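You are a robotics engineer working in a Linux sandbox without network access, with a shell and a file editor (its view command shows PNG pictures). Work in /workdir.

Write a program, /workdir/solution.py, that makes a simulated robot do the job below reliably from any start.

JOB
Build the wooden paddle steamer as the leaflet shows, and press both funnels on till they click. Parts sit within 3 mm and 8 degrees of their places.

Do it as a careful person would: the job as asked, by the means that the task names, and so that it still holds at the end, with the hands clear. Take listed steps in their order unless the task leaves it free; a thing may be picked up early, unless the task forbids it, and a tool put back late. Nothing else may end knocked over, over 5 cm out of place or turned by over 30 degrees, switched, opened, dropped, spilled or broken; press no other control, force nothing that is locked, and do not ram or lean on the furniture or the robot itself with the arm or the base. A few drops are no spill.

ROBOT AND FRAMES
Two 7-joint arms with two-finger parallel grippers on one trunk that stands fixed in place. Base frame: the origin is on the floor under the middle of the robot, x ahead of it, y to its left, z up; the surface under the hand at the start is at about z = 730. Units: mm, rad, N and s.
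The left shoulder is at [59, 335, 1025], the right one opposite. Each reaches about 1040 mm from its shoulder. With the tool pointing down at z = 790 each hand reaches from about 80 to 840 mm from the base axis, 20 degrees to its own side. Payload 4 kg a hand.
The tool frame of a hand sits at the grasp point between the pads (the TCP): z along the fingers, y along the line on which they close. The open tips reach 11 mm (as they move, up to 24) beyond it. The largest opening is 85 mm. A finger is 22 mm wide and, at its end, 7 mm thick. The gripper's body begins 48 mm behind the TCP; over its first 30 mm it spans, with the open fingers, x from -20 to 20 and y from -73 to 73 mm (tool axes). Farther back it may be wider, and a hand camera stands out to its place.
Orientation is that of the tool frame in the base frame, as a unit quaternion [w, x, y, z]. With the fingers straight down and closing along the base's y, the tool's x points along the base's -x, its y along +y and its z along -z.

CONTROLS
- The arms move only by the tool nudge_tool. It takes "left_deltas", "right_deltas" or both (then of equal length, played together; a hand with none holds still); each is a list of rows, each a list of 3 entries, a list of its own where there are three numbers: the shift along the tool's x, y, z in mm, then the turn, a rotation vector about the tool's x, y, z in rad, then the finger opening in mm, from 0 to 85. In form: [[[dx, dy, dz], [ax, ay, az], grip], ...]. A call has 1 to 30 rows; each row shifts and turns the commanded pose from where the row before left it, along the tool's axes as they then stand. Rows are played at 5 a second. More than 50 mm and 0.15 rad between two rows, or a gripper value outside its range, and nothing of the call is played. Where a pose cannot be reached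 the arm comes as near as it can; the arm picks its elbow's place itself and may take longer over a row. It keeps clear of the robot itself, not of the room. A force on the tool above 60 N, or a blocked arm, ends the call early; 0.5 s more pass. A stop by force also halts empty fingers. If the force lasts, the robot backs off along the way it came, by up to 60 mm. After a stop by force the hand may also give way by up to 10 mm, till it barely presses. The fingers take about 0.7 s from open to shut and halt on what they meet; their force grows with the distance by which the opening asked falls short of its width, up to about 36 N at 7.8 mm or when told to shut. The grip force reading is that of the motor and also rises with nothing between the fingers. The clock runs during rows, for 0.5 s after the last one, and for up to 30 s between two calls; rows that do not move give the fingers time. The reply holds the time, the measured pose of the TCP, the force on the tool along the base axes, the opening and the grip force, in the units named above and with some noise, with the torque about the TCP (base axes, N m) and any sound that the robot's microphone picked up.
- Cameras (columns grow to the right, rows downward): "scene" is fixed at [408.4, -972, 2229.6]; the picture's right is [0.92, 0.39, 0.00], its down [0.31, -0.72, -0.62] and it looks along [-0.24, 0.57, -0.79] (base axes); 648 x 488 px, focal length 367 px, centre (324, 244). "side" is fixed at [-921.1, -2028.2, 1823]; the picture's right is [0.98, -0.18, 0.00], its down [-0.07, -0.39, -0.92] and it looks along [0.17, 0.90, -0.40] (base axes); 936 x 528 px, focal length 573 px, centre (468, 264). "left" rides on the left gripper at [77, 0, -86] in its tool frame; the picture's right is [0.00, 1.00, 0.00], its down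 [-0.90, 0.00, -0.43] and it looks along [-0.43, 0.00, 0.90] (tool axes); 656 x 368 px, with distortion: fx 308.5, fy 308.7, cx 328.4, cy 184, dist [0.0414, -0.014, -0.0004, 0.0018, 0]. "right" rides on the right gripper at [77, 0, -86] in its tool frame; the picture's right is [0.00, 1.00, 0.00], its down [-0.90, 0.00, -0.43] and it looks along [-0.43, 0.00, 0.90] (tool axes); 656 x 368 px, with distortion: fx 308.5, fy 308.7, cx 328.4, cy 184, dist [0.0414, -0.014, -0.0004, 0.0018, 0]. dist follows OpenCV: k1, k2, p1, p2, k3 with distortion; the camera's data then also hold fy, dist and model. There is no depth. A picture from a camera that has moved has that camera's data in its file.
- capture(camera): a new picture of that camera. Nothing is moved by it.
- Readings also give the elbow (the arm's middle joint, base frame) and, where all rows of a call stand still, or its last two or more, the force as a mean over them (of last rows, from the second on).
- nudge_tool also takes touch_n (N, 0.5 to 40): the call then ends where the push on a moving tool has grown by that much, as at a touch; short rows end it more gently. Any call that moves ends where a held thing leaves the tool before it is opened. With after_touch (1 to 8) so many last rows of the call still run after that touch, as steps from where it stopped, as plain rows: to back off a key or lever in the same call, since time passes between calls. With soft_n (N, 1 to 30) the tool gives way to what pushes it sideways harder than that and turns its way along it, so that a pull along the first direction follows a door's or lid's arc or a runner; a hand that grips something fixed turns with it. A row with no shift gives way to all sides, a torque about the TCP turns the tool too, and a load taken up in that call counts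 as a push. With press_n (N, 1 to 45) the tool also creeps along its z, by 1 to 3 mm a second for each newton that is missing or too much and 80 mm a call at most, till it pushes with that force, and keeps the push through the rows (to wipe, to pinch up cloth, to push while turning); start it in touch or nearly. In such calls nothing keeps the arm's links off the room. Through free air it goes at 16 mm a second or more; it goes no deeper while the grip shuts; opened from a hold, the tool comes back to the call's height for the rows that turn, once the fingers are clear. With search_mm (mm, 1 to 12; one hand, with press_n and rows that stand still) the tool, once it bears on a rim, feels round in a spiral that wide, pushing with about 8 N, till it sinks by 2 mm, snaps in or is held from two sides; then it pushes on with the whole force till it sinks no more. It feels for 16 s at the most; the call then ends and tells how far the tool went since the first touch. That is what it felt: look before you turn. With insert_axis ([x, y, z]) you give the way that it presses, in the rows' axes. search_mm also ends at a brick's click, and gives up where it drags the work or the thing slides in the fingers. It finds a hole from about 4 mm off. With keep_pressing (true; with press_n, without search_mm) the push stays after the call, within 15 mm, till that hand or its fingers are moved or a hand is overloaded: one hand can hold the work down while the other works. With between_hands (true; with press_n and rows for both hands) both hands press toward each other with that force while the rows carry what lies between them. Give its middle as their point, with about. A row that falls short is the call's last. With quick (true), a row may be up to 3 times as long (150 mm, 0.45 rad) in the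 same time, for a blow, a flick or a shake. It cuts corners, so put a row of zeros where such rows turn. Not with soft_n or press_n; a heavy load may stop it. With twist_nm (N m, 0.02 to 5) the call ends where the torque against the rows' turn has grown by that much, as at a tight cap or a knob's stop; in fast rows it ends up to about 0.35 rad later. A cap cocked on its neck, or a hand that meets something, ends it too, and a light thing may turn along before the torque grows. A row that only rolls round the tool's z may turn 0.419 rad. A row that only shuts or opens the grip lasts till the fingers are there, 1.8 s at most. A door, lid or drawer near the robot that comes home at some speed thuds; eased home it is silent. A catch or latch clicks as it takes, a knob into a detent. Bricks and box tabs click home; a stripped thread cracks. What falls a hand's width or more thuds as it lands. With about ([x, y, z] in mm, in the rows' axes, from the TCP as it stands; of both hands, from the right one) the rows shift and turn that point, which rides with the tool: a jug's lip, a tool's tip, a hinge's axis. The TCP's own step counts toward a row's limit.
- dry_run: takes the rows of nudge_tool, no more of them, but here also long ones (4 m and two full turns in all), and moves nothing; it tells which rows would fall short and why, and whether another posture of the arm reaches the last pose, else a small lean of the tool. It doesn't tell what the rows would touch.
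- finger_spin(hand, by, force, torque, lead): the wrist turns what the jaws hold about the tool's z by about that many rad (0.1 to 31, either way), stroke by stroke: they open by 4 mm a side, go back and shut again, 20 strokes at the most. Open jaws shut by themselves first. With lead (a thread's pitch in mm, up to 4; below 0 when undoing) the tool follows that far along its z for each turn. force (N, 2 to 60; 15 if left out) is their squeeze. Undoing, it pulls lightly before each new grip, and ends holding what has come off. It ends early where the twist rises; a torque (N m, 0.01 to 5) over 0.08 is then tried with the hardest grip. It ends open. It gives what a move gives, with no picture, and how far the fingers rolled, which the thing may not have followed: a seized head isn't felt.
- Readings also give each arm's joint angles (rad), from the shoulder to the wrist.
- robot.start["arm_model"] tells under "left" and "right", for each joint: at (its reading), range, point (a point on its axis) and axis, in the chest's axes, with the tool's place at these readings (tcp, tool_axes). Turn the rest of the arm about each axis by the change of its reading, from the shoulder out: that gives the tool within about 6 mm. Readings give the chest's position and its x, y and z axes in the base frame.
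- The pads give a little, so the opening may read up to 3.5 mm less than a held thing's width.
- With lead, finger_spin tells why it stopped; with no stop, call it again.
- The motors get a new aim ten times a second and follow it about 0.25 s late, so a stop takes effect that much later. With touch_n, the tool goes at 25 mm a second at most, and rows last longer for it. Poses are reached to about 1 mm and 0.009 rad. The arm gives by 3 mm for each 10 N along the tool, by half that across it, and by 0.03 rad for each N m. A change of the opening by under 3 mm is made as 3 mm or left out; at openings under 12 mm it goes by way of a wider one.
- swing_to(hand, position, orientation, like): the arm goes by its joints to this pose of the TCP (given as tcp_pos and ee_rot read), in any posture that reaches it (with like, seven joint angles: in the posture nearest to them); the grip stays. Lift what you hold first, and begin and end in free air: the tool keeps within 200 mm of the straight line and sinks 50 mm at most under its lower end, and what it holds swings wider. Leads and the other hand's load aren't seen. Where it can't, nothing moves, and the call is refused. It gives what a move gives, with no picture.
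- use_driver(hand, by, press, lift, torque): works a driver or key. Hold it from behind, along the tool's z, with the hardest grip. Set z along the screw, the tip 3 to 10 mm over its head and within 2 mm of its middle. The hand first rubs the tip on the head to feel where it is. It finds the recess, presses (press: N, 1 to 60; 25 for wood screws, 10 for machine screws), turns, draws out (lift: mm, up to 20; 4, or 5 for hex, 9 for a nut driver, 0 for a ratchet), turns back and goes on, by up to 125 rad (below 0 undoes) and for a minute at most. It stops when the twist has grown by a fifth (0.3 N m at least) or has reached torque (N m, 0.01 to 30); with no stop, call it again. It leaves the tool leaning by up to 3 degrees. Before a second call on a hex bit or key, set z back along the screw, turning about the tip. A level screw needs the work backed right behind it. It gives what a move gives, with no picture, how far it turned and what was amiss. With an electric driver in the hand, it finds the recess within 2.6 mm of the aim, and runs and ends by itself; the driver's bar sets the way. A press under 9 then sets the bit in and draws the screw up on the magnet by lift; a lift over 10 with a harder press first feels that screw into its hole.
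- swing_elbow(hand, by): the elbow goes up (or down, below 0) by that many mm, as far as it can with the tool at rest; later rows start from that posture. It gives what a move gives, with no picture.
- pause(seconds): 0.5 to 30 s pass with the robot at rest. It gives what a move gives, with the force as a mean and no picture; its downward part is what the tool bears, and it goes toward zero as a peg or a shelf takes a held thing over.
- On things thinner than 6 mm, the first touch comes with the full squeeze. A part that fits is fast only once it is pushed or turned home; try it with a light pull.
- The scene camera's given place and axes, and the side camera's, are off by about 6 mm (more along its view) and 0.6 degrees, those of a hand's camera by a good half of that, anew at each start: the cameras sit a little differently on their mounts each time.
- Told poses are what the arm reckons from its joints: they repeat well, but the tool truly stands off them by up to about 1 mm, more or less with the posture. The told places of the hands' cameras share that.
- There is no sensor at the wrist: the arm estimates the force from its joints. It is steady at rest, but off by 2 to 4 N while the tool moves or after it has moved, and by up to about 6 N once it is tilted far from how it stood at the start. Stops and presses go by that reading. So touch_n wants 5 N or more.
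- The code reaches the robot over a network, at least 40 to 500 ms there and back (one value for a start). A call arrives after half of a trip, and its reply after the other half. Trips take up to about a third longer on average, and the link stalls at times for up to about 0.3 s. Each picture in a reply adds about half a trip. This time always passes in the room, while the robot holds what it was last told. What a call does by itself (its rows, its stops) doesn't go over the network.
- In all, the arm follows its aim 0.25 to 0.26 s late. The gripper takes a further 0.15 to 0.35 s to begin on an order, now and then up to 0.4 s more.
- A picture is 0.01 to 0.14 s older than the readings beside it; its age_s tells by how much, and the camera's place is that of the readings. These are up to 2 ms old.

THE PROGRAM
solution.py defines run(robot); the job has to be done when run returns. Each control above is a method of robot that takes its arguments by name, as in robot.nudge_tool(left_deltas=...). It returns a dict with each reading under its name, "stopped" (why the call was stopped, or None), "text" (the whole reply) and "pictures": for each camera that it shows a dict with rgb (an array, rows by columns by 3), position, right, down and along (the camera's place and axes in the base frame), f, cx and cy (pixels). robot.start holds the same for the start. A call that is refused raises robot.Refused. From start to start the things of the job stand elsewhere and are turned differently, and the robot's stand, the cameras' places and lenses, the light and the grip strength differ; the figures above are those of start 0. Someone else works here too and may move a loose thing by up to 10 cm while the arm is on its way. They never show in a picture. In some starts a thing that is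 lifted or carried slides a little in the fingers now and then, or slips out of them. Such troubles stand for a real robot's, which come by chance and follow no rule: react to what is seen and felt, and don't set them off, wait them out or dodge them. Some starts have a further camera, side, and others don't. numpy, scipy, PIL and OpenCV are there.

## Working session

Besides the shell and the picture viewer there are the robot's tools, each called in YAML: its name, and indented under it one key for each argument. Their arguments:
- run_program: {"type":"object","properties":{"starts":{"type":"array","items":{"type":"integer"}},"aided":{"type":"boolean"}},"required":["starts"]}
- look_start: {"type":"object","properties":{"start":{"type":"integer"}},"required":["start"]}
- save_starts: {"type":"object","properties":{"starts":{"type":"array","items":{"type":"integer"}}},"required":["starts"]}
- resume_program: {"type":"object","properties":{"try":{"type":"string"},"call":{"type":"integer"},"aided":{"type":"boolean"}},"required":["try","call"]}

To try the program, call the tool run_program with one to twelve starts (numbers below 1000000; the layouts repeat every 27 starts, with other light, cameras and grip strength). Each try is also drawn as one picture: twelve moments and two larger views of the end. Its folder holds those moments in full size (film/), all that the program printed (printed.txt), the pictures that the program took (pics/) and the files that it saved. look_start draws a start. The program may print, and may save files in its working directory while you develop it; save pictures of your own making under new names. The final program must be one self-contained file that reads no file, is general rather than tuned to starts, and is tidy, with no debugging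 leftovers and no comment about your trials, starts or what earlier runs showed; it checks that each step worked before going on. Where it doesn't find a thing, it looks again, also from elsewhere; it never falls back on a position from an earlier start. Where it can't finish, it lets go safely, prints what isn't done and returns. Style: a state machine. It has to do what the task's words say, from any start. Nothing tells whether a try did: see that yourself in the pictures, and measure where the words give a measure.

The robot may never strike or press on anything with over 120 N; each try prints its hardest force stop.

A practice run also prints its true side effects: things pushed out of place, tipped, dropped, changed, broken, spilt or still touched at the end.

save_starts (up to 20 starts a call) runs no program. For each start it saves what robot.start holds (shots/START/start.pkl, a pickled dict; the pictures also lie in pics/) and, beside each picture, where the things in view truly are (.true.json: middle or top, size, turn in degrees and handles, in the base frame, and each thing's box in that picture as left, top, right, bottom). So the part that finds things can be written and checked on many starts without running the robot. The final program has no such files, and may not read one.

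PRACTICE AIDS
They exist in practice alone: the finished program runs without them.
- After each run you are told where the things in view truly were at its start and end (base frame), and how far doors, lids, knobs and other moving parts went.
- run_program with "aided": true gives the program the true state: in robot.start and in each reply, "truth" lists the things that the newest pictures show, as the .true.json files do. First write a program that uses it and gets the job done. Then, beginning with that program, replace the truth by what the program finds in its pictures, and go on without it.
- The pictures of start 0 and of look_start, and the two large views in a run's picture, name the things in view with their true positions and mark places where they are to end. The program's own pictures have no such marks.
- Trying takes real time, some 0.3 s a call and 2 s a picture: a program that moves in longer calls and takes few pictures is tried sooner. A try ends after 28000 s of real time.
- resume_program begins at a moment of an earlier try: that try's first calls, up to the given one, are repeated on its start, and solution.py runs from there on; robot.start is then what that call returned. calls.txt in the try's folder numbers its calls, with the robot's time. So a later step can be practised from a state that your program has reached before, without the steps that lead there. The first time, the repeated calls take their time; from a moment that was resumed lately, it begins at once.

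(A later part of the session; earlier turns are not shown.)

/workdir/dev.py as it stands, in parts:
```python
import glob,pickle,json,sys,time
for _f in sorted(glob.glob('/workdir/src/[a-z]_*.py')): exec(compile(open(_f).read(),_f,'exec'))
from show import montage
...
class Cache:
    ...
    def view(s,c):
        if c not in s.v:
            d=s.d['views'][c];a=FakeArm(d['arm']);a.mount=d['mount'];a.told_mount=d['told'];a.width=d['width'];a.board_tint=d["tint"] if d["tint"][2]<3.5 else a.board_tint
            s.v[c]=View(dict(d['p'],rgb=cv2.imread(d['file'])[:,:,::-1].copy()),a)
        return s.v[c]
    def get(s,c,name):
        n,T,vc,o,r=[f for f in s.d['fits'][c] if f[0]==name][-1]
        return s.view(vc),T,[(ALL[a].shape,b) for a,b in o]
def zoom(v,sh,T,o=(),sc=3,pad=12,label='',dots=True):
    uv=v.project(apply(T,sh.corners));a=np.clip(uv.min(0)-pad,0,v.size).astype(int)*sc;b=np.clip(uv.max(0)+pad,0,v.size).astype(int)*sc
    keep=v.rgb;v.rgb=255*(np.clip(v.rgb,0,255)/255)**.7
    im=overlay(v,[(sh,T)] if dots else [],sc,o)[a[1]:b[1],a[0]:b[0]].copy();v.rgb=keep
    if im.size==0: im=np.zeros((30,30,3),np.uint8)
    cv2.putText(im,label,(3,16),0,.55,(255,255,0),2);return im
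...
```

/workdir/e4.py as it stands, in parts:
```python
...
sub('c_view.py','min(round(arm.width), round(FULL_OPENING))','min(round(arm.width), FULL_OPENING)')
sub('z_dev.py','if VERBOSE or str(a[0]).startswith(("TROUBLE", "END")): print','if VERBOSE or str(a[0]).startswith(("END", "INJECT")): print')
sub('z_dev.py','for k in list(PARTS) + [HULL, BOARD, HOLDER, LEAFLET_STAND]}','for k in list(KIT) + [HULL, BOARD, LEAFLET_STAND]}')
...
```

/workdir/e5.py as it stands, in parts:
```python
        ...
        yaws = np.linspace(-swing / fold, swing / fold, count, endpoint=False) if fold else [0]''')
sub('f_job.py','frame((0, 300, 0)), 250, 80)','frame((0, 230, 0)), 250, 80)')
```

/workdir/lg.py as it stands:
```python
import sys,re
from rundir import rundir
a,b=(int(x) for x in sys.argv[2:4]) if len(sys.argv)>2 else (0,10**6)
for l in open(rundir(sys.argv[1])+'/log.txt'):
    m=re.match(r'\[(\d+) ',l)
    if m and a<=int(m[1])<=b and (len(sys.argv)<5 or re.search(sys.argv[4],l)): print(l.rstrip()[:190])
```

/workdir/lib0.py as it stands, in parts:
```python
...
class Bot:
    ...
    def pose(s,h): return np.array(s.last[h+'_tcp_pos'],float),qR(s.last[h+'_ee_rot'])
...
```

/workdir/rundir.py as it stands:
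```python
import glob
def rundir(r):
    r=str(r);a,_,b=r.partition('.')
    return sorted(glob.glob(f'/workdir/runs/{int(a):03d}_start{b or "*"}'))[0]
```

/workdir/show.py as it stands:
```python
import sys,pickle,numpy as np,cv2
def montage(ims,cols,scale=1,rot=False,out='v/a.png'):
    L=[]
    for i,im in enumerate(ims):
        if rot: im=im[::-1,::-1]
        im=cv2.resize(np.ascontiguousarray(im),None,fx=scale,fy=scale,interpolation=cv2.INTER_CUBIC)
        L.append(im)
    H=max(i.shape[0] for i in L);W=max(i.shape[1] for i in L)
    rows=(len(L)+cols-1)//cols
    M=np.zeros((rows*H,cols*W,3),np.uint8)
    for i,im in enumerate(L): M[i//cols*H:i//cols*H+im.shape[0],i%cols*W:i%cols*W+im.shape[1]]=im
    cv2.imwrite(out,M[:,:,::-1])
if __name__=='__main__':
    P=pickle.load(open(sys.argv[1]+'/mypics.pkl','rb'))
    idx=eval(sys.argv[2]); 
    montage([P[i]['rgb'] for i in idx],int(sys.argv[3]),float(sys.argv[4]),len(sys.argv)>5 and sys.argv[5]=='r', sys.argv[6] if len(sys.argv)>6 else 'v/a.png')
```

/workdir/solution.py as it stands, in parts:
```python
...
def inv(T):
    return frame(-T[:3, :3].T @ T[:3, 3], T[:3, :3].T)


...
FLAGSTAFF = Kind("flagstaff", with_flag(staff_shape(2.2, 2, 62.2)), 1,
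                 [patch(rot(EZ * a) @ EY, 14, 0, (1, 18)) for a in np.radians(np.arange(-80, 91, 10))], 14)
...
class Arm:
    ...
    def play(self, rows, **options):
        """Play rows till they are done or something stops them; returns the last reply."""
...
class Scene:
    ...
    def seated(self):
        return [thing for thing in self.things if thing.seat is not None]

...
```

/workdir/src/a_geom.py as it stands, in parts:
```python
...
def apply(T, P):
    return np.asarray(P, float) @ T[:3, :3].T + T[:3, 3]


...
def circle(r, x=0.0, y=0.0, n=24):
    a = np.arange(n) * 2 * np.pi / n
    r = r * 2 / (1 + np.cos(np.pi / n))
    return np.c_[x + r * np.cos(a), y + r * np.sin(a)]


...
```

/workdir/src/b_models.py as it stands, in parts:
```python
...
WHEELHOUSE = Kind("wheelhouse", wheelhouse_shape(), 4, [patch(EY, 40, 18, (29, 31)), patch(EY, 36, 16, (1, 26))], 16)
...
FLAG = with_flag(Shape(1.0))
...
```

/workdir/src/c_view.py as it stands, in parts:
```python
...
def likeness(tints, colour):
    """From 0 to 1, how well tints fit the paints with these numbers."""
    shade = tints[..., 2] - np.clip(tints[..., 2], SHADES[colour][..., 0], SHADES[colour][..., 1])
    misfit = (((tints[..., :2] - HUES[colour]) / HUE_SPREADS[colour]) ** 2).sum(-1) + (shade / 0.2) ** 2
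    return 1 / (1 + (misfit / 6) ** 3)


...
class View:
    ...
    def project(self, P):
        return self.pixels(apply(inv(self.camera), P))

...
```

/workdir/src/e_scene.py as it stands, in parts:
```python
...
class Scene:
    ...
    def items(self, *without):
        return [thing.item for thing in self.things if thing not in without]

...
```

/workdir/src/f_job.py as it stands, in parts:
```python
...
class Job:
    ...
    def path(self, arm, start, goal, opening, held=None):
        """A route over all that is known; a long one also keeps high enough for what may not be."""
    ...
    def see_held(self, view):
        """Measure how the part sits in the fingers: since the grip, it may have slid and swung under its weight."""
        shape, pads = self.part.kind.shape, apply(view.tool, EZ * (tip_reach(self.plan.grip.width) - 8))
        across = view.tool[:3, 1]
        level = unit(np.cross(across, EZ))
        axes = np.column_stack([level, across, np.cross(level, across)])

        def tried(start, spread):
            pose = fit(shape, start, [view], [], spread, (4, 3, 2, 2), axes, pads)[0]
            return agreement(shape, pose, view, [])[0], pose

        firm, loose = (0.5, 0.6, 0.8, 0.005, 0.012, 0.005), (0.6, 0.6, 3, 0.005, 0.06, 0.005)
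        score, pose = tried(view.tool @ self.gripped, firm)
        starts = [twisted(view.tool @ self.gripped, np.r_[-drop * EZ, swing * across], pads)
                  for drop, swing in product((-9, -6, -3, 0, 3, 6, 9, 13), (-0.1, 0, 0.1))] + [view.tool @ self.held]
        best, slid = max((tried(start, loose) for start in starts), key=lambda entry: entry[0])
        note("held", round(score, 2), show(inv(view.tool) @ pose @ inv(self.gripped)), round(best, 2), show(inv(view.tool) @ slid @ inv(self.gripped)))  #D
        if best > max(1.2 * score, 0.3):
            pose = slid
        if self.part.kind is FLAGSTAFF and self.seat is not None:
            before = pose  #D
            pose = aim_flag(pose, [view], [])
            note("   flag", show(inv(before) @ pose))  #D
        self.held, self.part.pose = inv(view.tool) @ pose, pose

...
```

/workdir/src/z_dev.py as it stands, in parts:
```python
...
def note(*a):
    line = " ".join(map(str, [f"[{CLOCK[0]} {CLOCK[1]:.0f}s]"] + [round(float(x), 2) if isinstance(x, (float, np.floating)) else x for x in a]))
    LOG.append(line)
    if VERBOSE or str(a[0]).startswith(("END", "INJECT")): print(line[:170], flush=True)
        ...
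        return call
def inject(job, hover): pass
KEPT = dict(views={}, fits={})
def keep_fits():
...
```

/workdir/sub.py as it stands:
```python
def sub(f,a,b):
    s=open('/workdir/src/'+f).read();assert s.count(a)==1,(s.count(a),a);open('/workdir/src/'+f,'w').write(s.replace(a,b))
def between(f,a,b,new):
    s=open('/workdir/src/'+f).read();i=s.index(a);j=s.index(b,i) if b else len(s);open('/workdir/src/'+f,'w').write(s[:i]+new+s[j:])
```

run_program:
  starts: [9,11,13,4]
  aided: true

```text
start 9: the program ran to its end; ended at 472 s after 320 calls; force stops 0; side effects: none; picture: runs/016_start9/film.png
truly, at the start (base frame, mm): steamer hull middle [614.0, 51.0, 796.0], turned -86.0 degrees; saloon block middle [773.0, -56.0, 754.0], turned -83.0 degrees; sun deck middle [755.0, 179.0, 744.0], turned -88.0 degrees; wheelhouse middle [788.0, -202.0, 755.0], turned -74.0 degrees; paddle box middle [554.0, 327.0, 758.0], turned -78.0 degrees; paddle box middle [590.0, -237.0, 758.0], turned -96.0 degrees; lifeboat middle [614.0, 327.0, 748.0], turned -92.0 degrees; capstan middle [649.0, -217.0, 749.0], turned -86.0 degrees; mast middle [680.0, 380.0, 806.0], turned -86.0 degrees; flagstaff middle [676.0, 323.0, 785.0], turned 4.0 degrees; steamer funnel middle [754.0, 327.0, 770.0], turned -86.0 degrees; steamer funnel middle [713.0, -207.0, 770.0], turned -86.0 degrees; mast holder middle [682.0, 352.0, 750.0], turned -86.0 degrees; steamer project board middle [669.0, 55.0, 734.0], turned -86.0 degrees
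truly, at the end (base frame, mm): steamer hull middle [615.0, 51.0, 796.0], turned -86.0 degrees; saloon block middle [615.0, 48.0, 806.0], turned -86.0 degrees; sun deck middle [615.0, 48.0, 826.0], turned -86.0 degrees; wheelhouse middle [619.0, -1.0, 847.0], turned 5.0 degrees; paddle box middle [557.0, 47.0, 810.0], turned -86.0 degrees; paddle box middle [673.0, 55.0, 810.0], turned 94.0 degrees; lifeboat middle [606.0, 176.0, 800.0], turned 94.0 degrees; capstan middle [627.0, -109.0, 801.0], turned -86.0 degrees; mast middle [624.0, -69.0, 836.0], turned -87.0 degrees; flagstaff middle [601.0, 239.0, 815.0], turned -87.0 degrees; steamer funnel middle [610.0, 109.0, 862.0], turned -84.0 degrees; steamer funnel middle [613.0, 67.0, 862.0], turned -84.0 degrees; mast holder middle [682.0, 352.0, 750.0], turned -86.0 degrees
release: the flagstaff is not seen in its place
The steamer is built.
[320 472s] END cpu 69

start 11: the program ran to its end; ended at 441 s after 289 calls; force stops 0; side effects: none; picture: runs/016_start11/film.png
truly, at the start (base frame, mm): steamer hull middle [618.0, 108.0, 796.0], turned -82.0 degrees; saloon block middle [784.0, 12.0, 754.0], turned -79.0 degrees; sun deck middle [750.0, 245.0, 744.0], turned -84.0 degrees; wheelhouse middle [809.0, -133.0, 755.0], turned -70.0 degrees; paddle box middle [539.0, 379.0, 758.0], turned -74.0 degrees; paddle box middle [614.0, -181.0, 758.0], turned -92.0 degrees; lifeboat middle [599.0, 383.0, 748.0], turned -88.0 degrees; capstan middle [671.0, -157.0, 749.0], turned -82.0 degrees; mast middle [662.0, 440.0, 806.0], turned -82.0 degrees; flagstaff middle [661.0, 384.0, 785.0], turned 8.0 degrees; steamer funnel middle [739.0, 393.0, 770.0], turned -82.0 degrees;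 steamer funnel middle [735.0, -143.0, 770.0], turned -82.0 degrees; mast holder middle [666.0, 413.0, 750.0], turned -82.0 degrees; steamer project board middle [673.0, 116.0, 734.0], turned -82.0 degrees
truly, at the end (base frame, mm): steamer hull middle [619.0, 108.0, 796.0], turned -82.0 degrees; saloon block middle [619.0, 105.0, 806.0], turned -82.0 degrees; sun deck middle [619.0, 105.0, 826.0], turned -82.0 degrees; wheelhouse middle [626.0, 56.0, 847.0], turned 8.0 degrees; paddle box middle [676.0, 116.0, 810.0], turned -82.0 degrees; paddle box middle [561.0, 100.0, 810.0], turned -82.0 degrees; lifeboat middle [601.0, 232.0, 800.0], turned 98.0 degrees; capstan middle [641.0, -51.0, 802.0], turned -83.0 degrees; mast middle [636.0, -11.0, 837.0], turned -81.0 degrees; flagstaff middle [592.0, 294.0, 815.0], turned -81.0 degrees; steamer funnel middle [610.0, 165.0, 862.0], turned -82.0 degrees; steamer funnel middle [616.0, 124.0, 862.0], turned -84.0 degrees; mast holder middle [666.0, 412.0, 750.0], turned -82.0 degrees
The steamer is built.
[289 441s] END cpu 65

start 13: the program ran to its end; ended at 509 s after 305 calls; force stops 0; side effects: none; picture: runs/016_start13/film.png
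truly, at the start (base frame, mm): steamer hull middle [600.0, 86.0, 796.0], turned -83.0 degrees; saloon block middle [764.0, -12.0, 754.0], turned -80.0 degrees; sun deck middle [734.0, 221.0, 744.0], turned -85.0 degrees; wheelhouse middle [787.0, -158.0, 755.0], turned -71.0 degrees; paddle box middle [525.0, 358.0, 758.0], turned -75.0 degrees; paddle box middle [592.0, -203.0, 758.0], turned -93.0 degrees; lifeboat middle [585.0, 361.0, 748.0], turned -89.0 degrees; capstan middle [649.0, -180.0, 749.0], turned -83.0 degrees; mast middle [649.0, 417.0, 806.0], turned -83.0 degrees; flagstaff middle [647.0, 361.0, 785.0], turned 7.0 degrees; steamer funnel middle [725.0, 369.0, 770.0], turned -83.0 degrees; steamer funnel middle [713.0, -167.0, 770.0], turned -83.0 degrees; mast holder middle [652.0, 390.0, 750.0], turned -83.0 degrees; steamer project board middle [655.0, 93.0, 734.0], turned -83.0 degrees
truly, at the end (base frame, mm): steamer hull middle [601.0, 86.0, 796.0], turned -83.0 degrees; saloon block middle [602.0, 82.0, 806.0], turned -83.0 degrees; sun deck middle [601.0, 82.0, 826.0], turned -83.0 degrees; wheelhouse middle [608.0, 34.0, 847.0], turned 7.0 degrees; paddle box middle [659.0, 93.0, 810.0], turned -83.0 degrees; paddle box middle [543.0, 78.0, 810.0], turned -83.0 degrees; lifeboat middle [585.0, 210.0, 800.0], turned 97.0 degrees; capstan middle [621.0, -73.0, 801.0], turned -83.0 degrees; mast middle [616.0, -33.0, 836.0], turned -82.0 degrees; flagstaff middle [578.0, 272.0, 815.0], turned -85.0 degrees; steamer funnel middle [594.0, 143.0, 862.0], turned -83.0 degrees; steamer funnel middle [599.0, 101.0, 862.0], turned -82.0 degrees; mast holder middle [652.0, 390.0, 750.0], turned -83.0 degrees
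The steamer is built.
[305 509s] END cpu 66

start 4: the program ran to its end; ended at 526 s after 295 calls; force stops 0; side effects: none; picture: runs/016_start4/film.png
truly, at the start (base frame, mm): steamer hull middle [618.0, 35.0, 796.0], turned -86.0 degrees; saloon block middle [776.0, -72.0, 754.0], turned -83.0 degrees; sun deck middle [759.0, 163.0, 744.0], turned -88.0 degrees; wheelhouse middle [791.0, -218.0, 755.0], turned -74.0 degrees; paddle box middle [558.0, 312.0, 758.0], turned -78.0 degrees; paddle box middle [593.0, -252.0, 758.0], turned -96.0 degrees; lifeboat middle [619.0, 311.0, 748.0], turned -92.0 degrees; capstan middle [652.0, -233.0, 749.0], turned -86.0 degrees; mast middle [685.0, 364.0, 806.0], turned -86.0 degrees; flagstaff middle [681.0, 307.0, 785.0], turned 4.0 degrees; steamer funnel middle [759.0, 311.0, 770.0], turned -86.0 degrees; steamer funnel middle [716.0, -223.0, 770.0], turned -86.0 degrees; steamer project board middle [673.0, 39.0, 734.0], turned -86.0 degrees; mast holder middle [687.0, 336.0, 750.0], turned -86.0 degrees
truly, at the end (base frame, mm): steamer hull middle [618.0, 35.0, 796.0], turned -86.0 degrees; saloon block middle [619.0, 33.0, 806.0], turned -86.0 degrees; sun deck middle [619.0, 32.0, 826.0], turned -86.0 degrees; wheelhouse middle [622.0, -16.0, 847.0], turned 4.0 degrees; paddle box middle [676.0, 39.0, 810.0], turned 94.0 degrees; paddle box middle [560.0, 31.0, 810.0], turned -86.0 degrees; lifeboat middle [610.0, 160.0, 800.0], turned 94.0 degrees; capstan middle [630.0, -124.0, 802.0], turned -85.0 degrees; mast middle [627.0, -84.0, 837.0], turned -88.0 degrees; flagstaff middle [606.0, 223.0, 815.0], turned -88.0 degrees; steamer funnel middle [614.0, 93.0, 862.0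], turned -86.0 degrees; steamer funnel middle [617.0, 51.0, 862.0], turned -86.0 degrees; mast holder middle [686.0, 336.0, 750.0], turned -87.0 degrees
The steamer is built.
[295 526s] END cpu 64
```

```bash
cd /workdir && python lg.py 16.9 255 330 | cut -c1-160; cat > t18.py <<'E'
from dev import *
ims=[]
for run in ('16.9','16.4'):
    C=Cache(run)
    for c,F in C.d['fits'].items():
        seen=set()
        for n,T,vc,o,r in F[::-1]:
            if n=='wheelhouse' and vc not in seen and r[0]>.4 and c>31:
                seen.add(vc);v=C.view(vc);im=zoom(v,WHEELHOUSE.shape,T,dots=False,label='%d'%vc);ims.append(cv2.resize(im,(220,220)))
montage(ims,7,1)
E
python t18.py
```

```text
[255 390s] width 13.6 [-0.6 -0.3  0. ]
[258 396s] held 0.45 (0.0 0.4 0.0|0.2 0.1 -0.0) 0.45 (-0.0 0.4 0.1|0.2 0.2 -0.0)
[258 396s]    flag (0.0 0.0 0.0|0.0 0.0 2.8)
[258 396s]    check hull 0.64 0.28 (-0.5 -0.3 0.9|-0.0 0.1 0.0)
[258 396s]    off (0.3 -0.2 38.1|0.3 -0.2 2.6)
[260 397s] held 0.46 (0.0 0.4 0.0|0.2 0.1 -0.0) 0.52 (-0.1 0.5 0.2|0.3 0.3 -2.9)
[260 397s]    flag (0.0 0.0 0.0|-0.0 -0.0 20.3)
[260 397s]    check hull 0.76 0.25 (0.4 -0.7 0.6|-0.0 0.0 -0.3)
[260 397s]    off (-0.2 -0.6 17.9|0.2 -0.3 18.0)
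[262 399s] held 0.51 (0.1 0.5 -0.0|0.2 0.1 -0.0) 0.56 (0.2 0.8 0.0|0.2 0.1 -20.3)
[262 399s]    flag (0.0 0.0 0.0|-0.0 -0.0 4.7)
[262 399s]    check hull 0.73 0.28 (0.5 -0.1 0.3|-0.0 0.0 -0.1)
[262 399s]    off (-0.8 0.3 19.6|-0.1 0.2 -15.7)
[264 400s] held 0.47 (0.0 0.4 0.0|0.2 0.1 -0.0) 0.53 (0.1 0.5 0.0|0.2 0.1 -4.7)
[264 400s]    flag (0.0 0.0 0.0|-0.0 -0.0 20.4)
[264 400s]    check hull 0.75 0.25 (0.0 -0.0 0.1|0.0 -0.0 0.0)
[264 400s]    off (-0.1 -0.2 18.7|-0.3 0.2 15.7)
[266 404s] insert True [-0.41  0.66 11.41] [-1.  -0.3 -0.7]
[267 406s] push 12 {}  [-5.4  2.4 12.4] 827.9
[268 409s] push 10 {'search_mm': 3}  sank and bears again, or is held from [0.7 0.1 0.9] 815.4
[269 410s] push 12 {}  [-2.1  1.1 11.9] 815.4
[269 410s] left [-1.21  0.86 -1.29]
[270 410s] held 0.44 (0.0 0.5 -0.1|0.1 0.0 -0.0) 0.49 (0.2 0.7 -0.1|0.2 -0.0 -20.4)
[270 410s]    flag (0.0 0.0 0.0|-0.0 -0.0 3.2)
[270 410s]    check hull 0.7 0.23 (0.8 0.2 0.1|0.0 -0.0 0.0)
[270 410s]    off (-1.5 -0.7 -1.0|1.6 -0.3 -17.2)
[274 414s]    check hull 0.76 0.32 (-0.8 -0.1 0.4|-0.0 0.0 -0.1)
[274 414s]    check flagstaff 0.51 0.99 (-0.3 -0.5 0.3|-0.0 0.2 -13.7)
[274 414s]    seat flagstaff (-0.3 -0.5 0.3|-0.0 0.2 -13.7)
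[274 414s] TROUBLE release the flagstaff is not seen in its place (599.9 231.4 871.4|-140.8 111.4 -2.0)
[285 430s]    check hull 0.67 0.56 (-1.0 1.3 0.3|0.1 -0.0 0.4)
[285 430s]    check mast holder 0.77 1.0 (0.3 -0.4 1.5|-0.0 0.0 -0.2)
[285 430s]    check flagstaff 0.48 1.0 (-0.4 -0.4 -0.1|-0.0 -0.4 0.5)
[285 430s]    seat flagstaff (0.2 -0.7 -0.1|-0.2 -0.2 -13.6)
[285 430s] == flagstaff left 1.7 w 14 lean [0, 0] [ 0.    0.   25.89] 30 24
[290 434s]    check flagstaff 0.51 0.99 (0.4 0.3 0.6|-0.2 0.4 -0.1)
[292 440s] at take (-0.8 -0.0 1.0|-0.3 -0.2 0.3) [-0.1 -1.7  0.4]
[293 440s]    check flagstaff 0.65 0.9 (-0.1 0.0 -0.8|-0.3 0.5 -0.2)
[294 441s] width 13.6 [ 0.9 -2.1  0.8]
[297 444s] held 0.42 (0.2 0.5 0.5|0.3 -0.0 -0.0) 0.43 (-0.7 0.5 0.5|0.2 2.1 0.0)
[297 444s]    flag (0.0 0.0 0.0|-0.0 -0.0 1.8)
[297 444s]    check hull 0.8 0.29 (0.7 -1.4 -0.4|0.0 -0.1 -0.3)
[297 444s]    off (0.1 0.1 39.1|0.6 0.0 2.1)
[299 445s] held 0.42 (0.2 0.5 0.5|0.2 -0.0 -0.0) 0.46 (-0.1 0.5 0.9|0.3 0.3 -1.8)
[299 445s]    flag (0.0 0.0 0.0|-0.0 -0.0 3.1)
[299 445s]    check hull 0.74 0.26 (0.2 -0.4 -0.1|0.0 -0.0 -0.1)
[299 445s]    off (0.2 -0.5 19.4|-0.5 -0.1 1.7)
[300 448s] insert False [-0.3   0.02  0.63] [-0.6 -0.4  2.5]
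[301 449s] push 12 {}  [-3.4  0.6 12.2] 816.9
[301 449s] left [-0.2  -0.08  0.53]
[302 449s] held 0.36 (0.2 0.4 0.5|0.1 0.0 -0.0) 0.41 (-0.1 0.5 1.0|0.3 0.6 -3.2)
[302 449s]    flag (0.0 0.0 0.0|-0.0 -0.0 4.4)
[302 449s]    check hull 0.71 0.27 (0.4 0.5 -0.2|0.0 -0.0 0.0)
[302 449s]    off (-0.7 -0.2 0.3|-0.1 0.1 1.0)
[306 453s]    check hull 0.82 0.31 (-0.7 0.1 0.4|-0.0 0.0 0.0)
[306 453s]    check flagstaff 0.56 0.99 (-0.5 -0.4 -0.4|-0.3 0.3 -0.7)
[306 453s]    seat flagstaff (-0.5 -0.4 -0.4|-0.3 0.3 -0.7)
[316 467s]    check hull 0.66 0.52 (-0.3 0.8 -0.1|-0.0 0.0 0.4)
[316 467s]    check mast holder 0.77 1.0 (0.6 0.1 -0.2|0.1 -0.1 -0.0)
[316 467s] inspect saloon block 0.29 0.08
[316 467s] inspect wheelhouse 0.64 1.0
[316 467s] inspect funnel 0.59 1.0
[316 467s] inspect funnel 0.56 1.0
[316 467s] inspect paddle box 0.43 1.0
[316 467s] inspect paddle box 0.49 1.0
[316 467s] inspect capstan 0.34 1.0
[316 467s] inspect lifeboat 0.66 0.98
[316 467s] inspect sun deck 0.48 0.58
[316 467s] inspect mast 0.54 1.0
[316 467s] inspect flagstaff 0.57 0.97
[320 472s] END cpu 69
```

View /workdir/v/a.png

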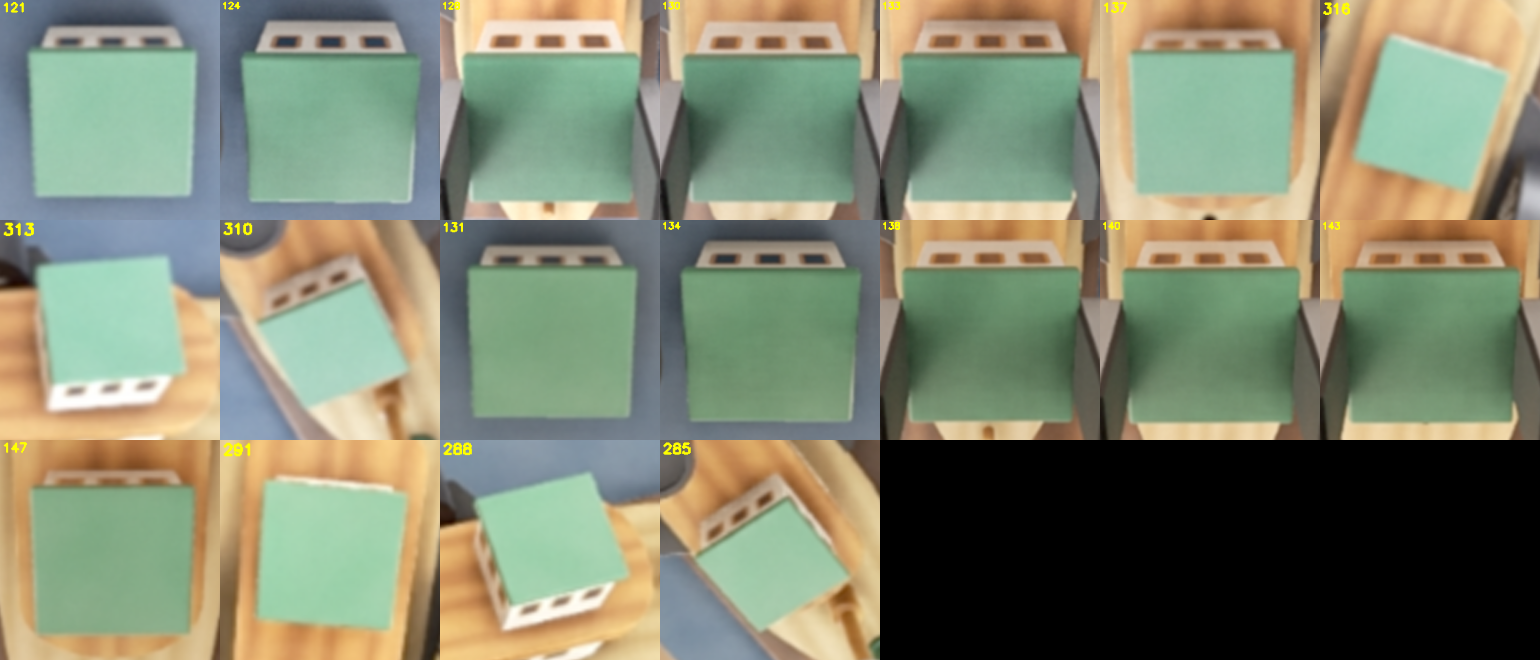

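```bash
cd /workdir && cat > t18.py <<'E'
from dev import *
ims=[]
C=Cache('16.9')
for c in (258,260,262,264,270,274):
    v,T,o=C.get(c,'flagstaff');uv=v.project(apply(T,FLAG.middle)).astype(int)
    sl=np.s_[max(uv[1]-90,0):uv[1]+90,uv[0]-90:uv[0]+90]
    ims.append(cv2.resize(np.clip(v.rgb[sl],0,255).astype(np.uint8),None,fx=2,fy=2))
    ims.append(cv2.resize(np.dstack([likeness(v.tints[sl],8)*255]*3).astype(np.uint8),None,fx=2,fy=2))
    for q in v.project(apply(T,FLAG.corners)): cv2.circle(ims[-1],(int(2*(q[0]-sl[1].start)),int(2*(q[1]-sl[0].start))),2,(0,255,0),-1)
montage(ims,4,1)
E
python t18.py
```

```text
(no output)
```

View /workdir/v/a.png

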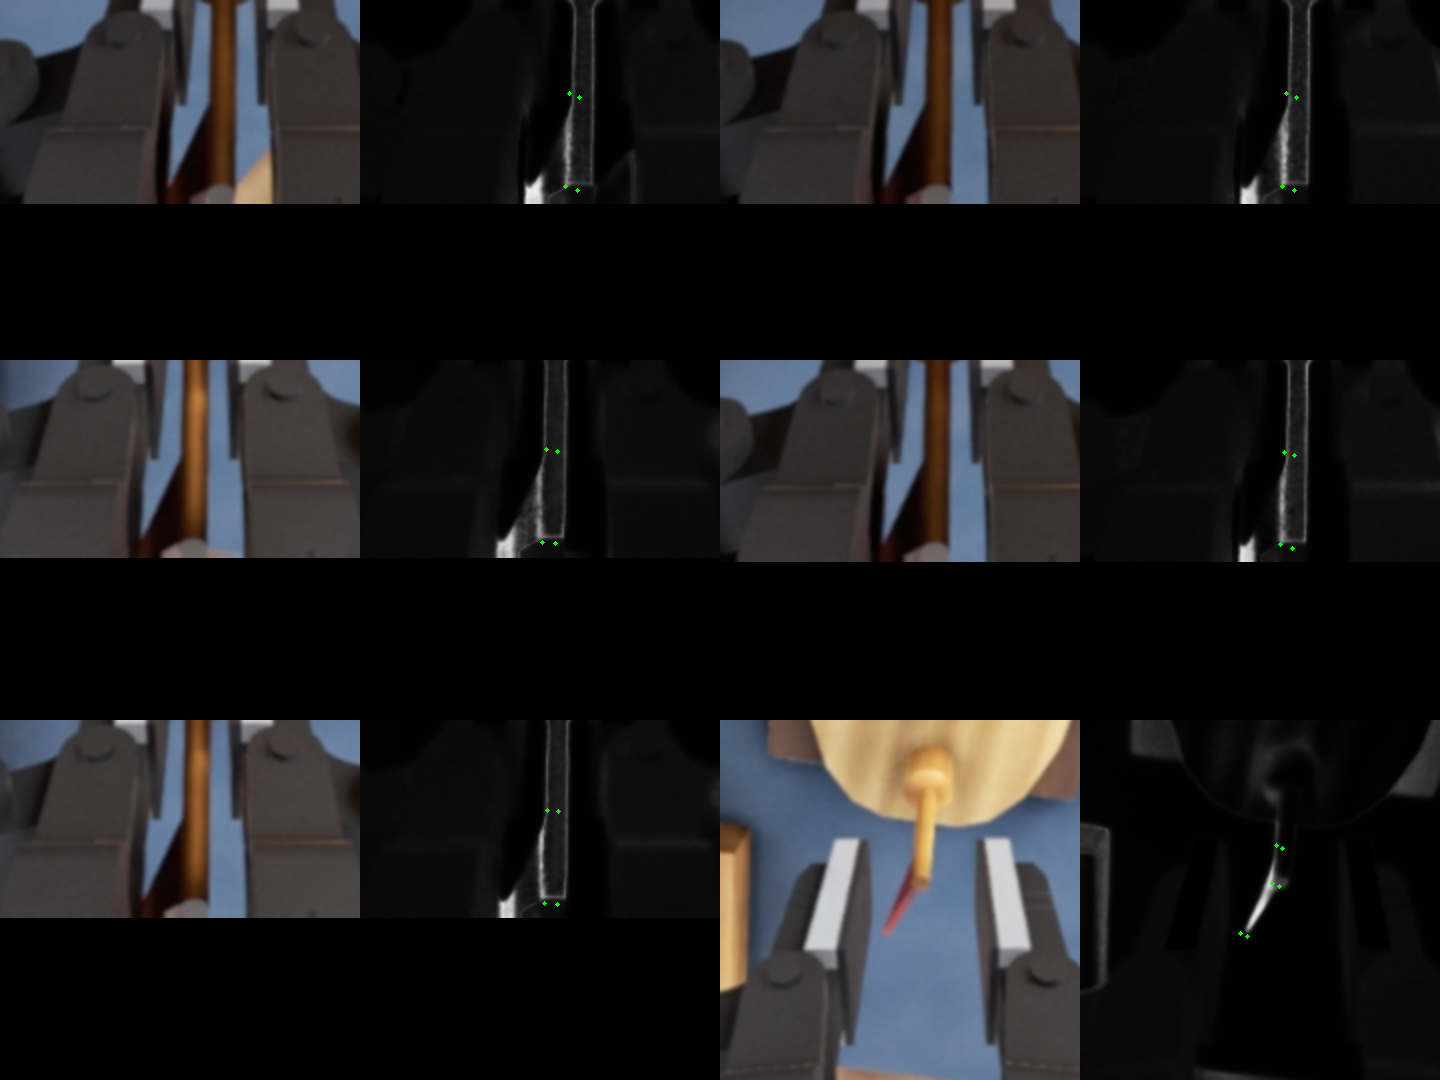

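```bash
cd /workdir && cat > e10.py <<'E'
from sub import *
between('f_job.py','        if self.part.kind is FLAGSTAFF and self.seat is not None:','        self.held, self.part.pose = inv(view.tool) @ pose, pose','')
sub('z_dev.py','def inject(job, hover): pass\n','''DROP = {}
DROPPED = {}
def inject(job, hover):
    arm, kind = job.arm, job.part.kind
    key = len(job.scene.seated())
    rng = np.random.default_rng([key, int(abs(job.scene.board.pose[1, 3]) * 10)])
    if key in DROPPED or rng.random() >= DROP.get(kind.name, 0): return
    DROPPED[key] = 1
    rows = arm.rows(job.path(arm, arm.pose, hover, job.plan.grip.width, job.held), 45, 0.145)
    rows = rows[:max(2, int(len(rows) * rng.uniform(0.15, 0.75)))]
    for r in rows[-2:]: r[2] = min(85.0, job.plan.grip.width + 10.0)
    note("INJECT", kind.name, len(rows))
    arm.play(rows)
''')
E
python e10.py; cat > build.py <<'E'
import glob,sys
final='final' in sys.argv
out=''
for f in sorted(glob.glob('/workdir/src/[a-z]_*.py')):
    if final and 'z_dev' in f: continue
    for l in open(f):
        if final and l.rstrip().endswith('#D'): continue
        out+=l
if len(sys.argv)>1 and not final: out=out.replace('DROP = {}','DROP = '+sys.argv[1])
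open('/workdir/solution.py','w').write(out)
compile(out,'solution.py','exec');print(len(out.splitlines()),'lines')
E
python build.py '{"funnel":.5,"wheelhouse":.6,"paddle box":.5,"capstan":.6,"lifeboat":.6,"mast":.8,"flagstaff":1}'
```

```text
1994 lines
```

run_program:
  starts: [0,1,2,3]
  aided: true

```text
start 0: the program ran to its end; ended at 858 s after 424 calls; force stops 0; side effects: none; picture: runs/017_start0/film.png
truly, at the start (base frame, mm): steamer hull middle [626.0, -96.0, 796.0], turned -98.0 degrees; saloon block middle [758.0, -233.0, 754.0], turned -95.0 degrees; sun deck middle [790.0, 0.0, 744.0], turned -100.0 degrees; wheelhouse middle [743.0, -379.0, 755.0], turned -86.0 degrees; paddle box middle [624.0, 187.0, 758.0], turned -90.0 degrees; paddle box middle [542.0, -372.0, 758.0], turned -108.0 degrees; lifeboat middle [683.0, 174.0, 748.0], turned -104.0 degrees; capstan middle [604.0, -365.0, 749.0], turned -98.0 degrees; mast middle [759.0, 212.0, 806.0], turned -98.0 degrees; flagstaff middle [743.0, 158.0, 785.0], turned -8.0 degrees; steamer funnel middle [820.0, 145.0, 770.0], turned -98.0 degrees; steamer funnel middle [669.0, -369.0, 770.0], turned -98.0 degrees; mast holder middle [755.0, 184.0, 750.0], turned -98.0 degrees; steamer project board middle [680.0, -103.0, 734.0], turned -98.0 degrees
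truly, at the end (base frame, mm): steamer hull middle [633.0, -81.0, 796.0], turned -98.0 degrees; saloon block middle [633.0, -84.0, 806.0], turned -98.0 degrees; sun deck middle [632.0, -83.0, 826.0], turned -98.0 degrees; wheelhouse middle [626.0, -132.0, 847.0], turned -101.0 degrees; paddle box middle [690.0, -89.0, 810.0], turned -98.0 degrees; paddle box middle [604.0, -329.0, 750.0], turned -48.0 degrees; lifeboat middle [683.0, 174.0, 748.0], turned -104.0 degrees; capstan middle [590.0, -385.0, 748.0], turned -28.0 degrees; mast middle [759.0, 212.0, 806.0], turned -98.0 degrees; flagstaff middle [743.0, 158.0, 785.0], turned -8.0 degrees; steamer funnel middle [641.0, -23.0, 862.0], turned -97.0 degrees; steamer funnel middle [635.0, -65.0, 862.0], turned -94.0 degrees
[88 159s] INJECT funnel 7
carry: the part slipped out of the fingers
[157 268s] INJECT wheelhouse 3
carry: the part slipped out of the fingers
[200 335s] INJECT paddle box 4
carry: the part slipped out of the fingers
insert: the paddle box does not go onto its pins
carry: the part slipped out of the fingers
choose: no paddle box can be taken
choose: no paddle box can be taken
choose: no paddle box can be taken
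choose: no paddle box can be taken
choose: no paddle box can be taken
choose: no paddle box can be taken
choose: no paddle box can be taken
choose: no paddle box can be taken
choose: no paddle box can be taken
Not done: the paddle box is not in its place; the capstan is not in its place; the lifeboat is not in its place; the mast is not in its place; the flagstaff is not in its place
[424 858s] END cpu 269

start 1: the program ran to its end; ended at 709 s after 351 calls; force stops 0; side effects: none; picture: runs/017_start1/film.png
truly, at the start (base frame, mm): steamer hull middle [608.0, -31.0, 796.0], turned -93.0 degrees; saloon block middle [752.0, -156.0, 754.0], turned -90.0 degrees; sun deck middle [763.0, 78.0, 744.0], turned -95.0 degrees; wheelhouse middle [750.0, -304.0, 755.0], turned -81.0 degrees; paddle box middle [581.0, 250.0, 758.0], turned -85.0 degrees; paddle box middle [549.0, -314.0, 758.0], turned -103.0 degrees; lifeboat middle [641.0, 242.0, 748.0], turned -99.0 degrees; capstan middle [610.0, -302.0, 749.0], turned -93.0 degrees; mast middle [713.0, 287.0, 806.0], turned -93.0 degrees; flagstaff middle [702.0, 231.0, 785.0], turned -3.0 degrees; steamer funnel middle [781.0, 226.0, 770.0], turned -93.0 degrees; steamer funnel middle [675.0, -300.0, 770.0], turned -93.0 degrees; mast holder middle [712.0, 259.0, 750.0], turned -93.0 degrees; steamer project board middle [663.0, -34.0, 734.0], turned -93.0 degrees
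truly, at the end (base frame, mm): steamer hull middle [608.0, -31.0, 796.0], turned -93.0 degrees; saloon block middle [608.0, -34.0, 806.0], turned -93.0 degrees; sun deck middle [608.0, -34.0, 826.0], turned -93.0 degrees; wheelhouse middle [606.0, -83.0, 847.0], turned -92.0 degrees; paddle box middle [667.0, -34.0, 810.0], turned 87.0 degrees; paddle box middle [681.0, -140.0, 756.0], turned -68.0 degrees; lifeboat middle [641.0, 242.0, 748.0], turned -99.0 degrees; capstan middle [610.0, -302.0, 749.0], turned -93.0 degrees; mast middle [713.0, 287.0, 806.0], turned -93.0 degrees; flagstaff middle [702.0, 231.0, 785.0], turned -3.0 degrees; steamer funnel middle [611.0, 27.0, 862.0], turned -97.0 degrees; steamer funnel middle [609.0, -15.0, 862.0], turned -93.0 degrees
approach: the saloon block is not where it was
[117 212s] INJECT funnel 5
carry: the part slipped out of the fingers
[194 327s] INJECT wheelhouse 2
carry: the part slipped out of the fingers
[237 396s] INJECT paddle box 11
carry: the part slipped out of the fingers
choose: no paddle box can be taken
choose: no paddle box can be taken
choose: no paddle box can be taken
choose: no paddle box can be taken
choose: no paddle box can be taken
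choose: no paddle box can be taken
choose: no paddle box can be taken
choose: no paddle box can be taken
choose: no paddle box can be taken
Not done: the paddle box is not in its place; the capstan is not in its place; the lifeboat is not in its place; the mast is not in its place; the flagstaff is not in its place
[351 709s] END cpu 227

start 2: the program ran to its end; ended at 690 s after 397 calls; force stops 0; side effects: none; picture: runs/017_start2/film.png
truly, at the start (base frame, mm): steamer hull middle [607.0, 81.0, 796.0], turned -82.0 degrees; saloon block middle [772.0, -15.0, 754.0], turned -79.0 degrees; sun deck middle [739.0, 218.0, 744.0], turned -84.0 degrees; wheelhouse middle [797.0, -160.0, 755.0], turned -70.0 degrees; paddle box middle [529.0, 353.0, 758.0], turned -74.0 degrees; paddle box middle [601.0, -207.0, 758.0], turned -92.0 degrees; lifeboat middle [589.0, 356.0, 748.0], turned -88.0 degrees; capstan middle [659.0, -184.0, 749.0], turned -82.0 degrees; mast middle [651.0, 414.0, 806.0], turned -82.0 degrees; flagstaff middle [651.0, 357.0, 785.0], turned 8.0 degrees; steamer funnel middle [729.0, 366.0, 770.0], turned -82.0 degrees; steamer funnel middle [722.0, -170.0, 770.0], turned -82.0 degrees; mast holder middle [655.0, 386.0, 750.0], turned -82.0 degrees
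truly, at the end (base frame, mm): steamer hull middle [607.0, 81.0, 796.0], turned -82.0 degrees; saloon block middle [608.0, 78.0, 806.0], turned -82.0 degrees; sun deck middle [607.0, 78.0, 826.0], turned -82.0 degrees; wheelhouse middle [615.0, 30.0, 847.0], turned 8.0 degrees; paddle box middle [665.0, 89.0, 810.0], turned -82.0 degrees; paddle box middle [550.0, 73.0, 810.0], turned -82.0 degrees; lifeboat middle [579.0, 305.0, 748.0], turned -135.0 degrees; capstan middle [629.0, -77.0, 801.0], turned -99.0 degrees; mast middle [651.0, 414.0, 806.0], turned -82.0 degrees; flagstaff middle [651.0, 357.0, 785.0], turned 8.0 degrees; steamer funnel middle [599.0, 138.0, 862.0], turned -80.0 degrees; steamer funnel middle [605.0, 97.0, 862.0], turned -84.0 degrees; mast holder middle [655.0, 386.0, 750.0], turned -82.0 degrees
[158 290s] INJECT wheelhouse 7
carry: the part slipped out of the fingers
[231 418s] INJECT paddle box 7
carry: the part slipped out of the fingers
[318 554s] INJECT lifeboat 11
carry: the part slipped out of the fingers
choose: no lifeboat can be taken
choose: no lifeboat can be taken
choose: no lifeboat can be taken
choose: no lifeboat can be taken
choose: no lifeboat can be taken
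choose: no lifeboat can be taken
choose: no lifeboat can be taken
choose: no lifeboat can be taken
Not done: the lifeboat is not in its place; the mast is not in its place; the flagstaff is not in its place
[397 690s] END cpu 360

start 3: the program ran to its end; ended at 1258 s after 637 calls; force stops 0; side effects: none; picture: runs/017_start3/film.png
truly, at the start (base frame, mm): steamer hull middle [616.0, -26.0, 796.0], turned -93.0 degrees; saloon block middle [761.0, -151.0, 754.0], turned -90.0 degrees; sun deck middle [771.0, 84.0, 744.0], turned -95.0 degrees; wheelhouse middle [759.0, -298.0, 755.0], turned -81.0 degrees; paddle box middle [589.0, 255.0, 758.0], turned -85.0 degrees; paddle box middle [558.0, -309.0, 758.0], turned -103.0 degrees; lifeboat middle [649.0, 248.0, 748.0], turned -99.0 degrees; capstan middle [618.0, -297.0, 749.0], turned -93.0 degrees; mast middle [721.0, 292.0, 806.0], turned -93.0 degrees; flagstaff middle [710.0, 237.0, 785.0], turned -3.0 degrees; steamer funnel middle [788.0, 231.0, 770.0], turned -93.0 degrees; steamer funnel middle [684.0, -295.0, 770.0], turned -93.0 degrees; steamer project board middle [671.0, -29.0, 734.0], turned -93.0 degrees; mast holder middle [720.0, 264.0, 750.0], turned -93.0 degrees
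truly, at the end (base frame, mm): steamer hull middle [616.0, -26.0, 796.0], turned -93.0 degrees; saloon block middle [616.0, -29.0, 806.0], turned -93.0 degrees; sun deck middle [616.0, -29.0, 826.0], turned -92.0 degrees; wheelhouse middle [614.0, -78.0, 847.0], turned -93.0 degrees; paddle box middle [558.0, -23.0, 810.0], turned -92.0 degrees; paddle box middle [674.0, -29.0, 810.0], turned 87.0 degrees; lifeboat middle [622.0, 99.0, 800.0], turned 87.0 degrees; mast middle [611.0, -146.0, 836.0], turned -94.0 degrees; flagstaff middle [626.0, 162.0, 815.0], turned -97.0 degrees; steamer funnel middle [619.0, 32.0, 862.0], turned -93.0 degrees; steamer funnel middle [617.0, -10.0, 862.0], turned -90.0 degrees
approach: the sun deck is not where it was
[102 214s] INJECT funnel 5
carry: the part slipped out of the fingers
[147 291s] INJECT funnel 2
carry: the part slipped out of the fingers
[190 363s] INJECT wheelhouse 8
carry: the part slipped out of the fingers
[282 555s] INJECT paddle box 6
carry: the part slipped out of the fingers
choose: no paddle box can be taken
approach: the paddle box is not where it was
insert: the hull is not where it was
approach: the paddle box is not where it was
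[431 883s] INJECT capstan 4
carry: the part slipped out of the fingers
[521 1030s] INJECT flagstaff 2
carry: the part slipped out of the fingers
release: the flagstaff is not seen in its place
release: the flagstaff is not seen in its place
The steamer is built.
[637 1258s] END cpu 325
```

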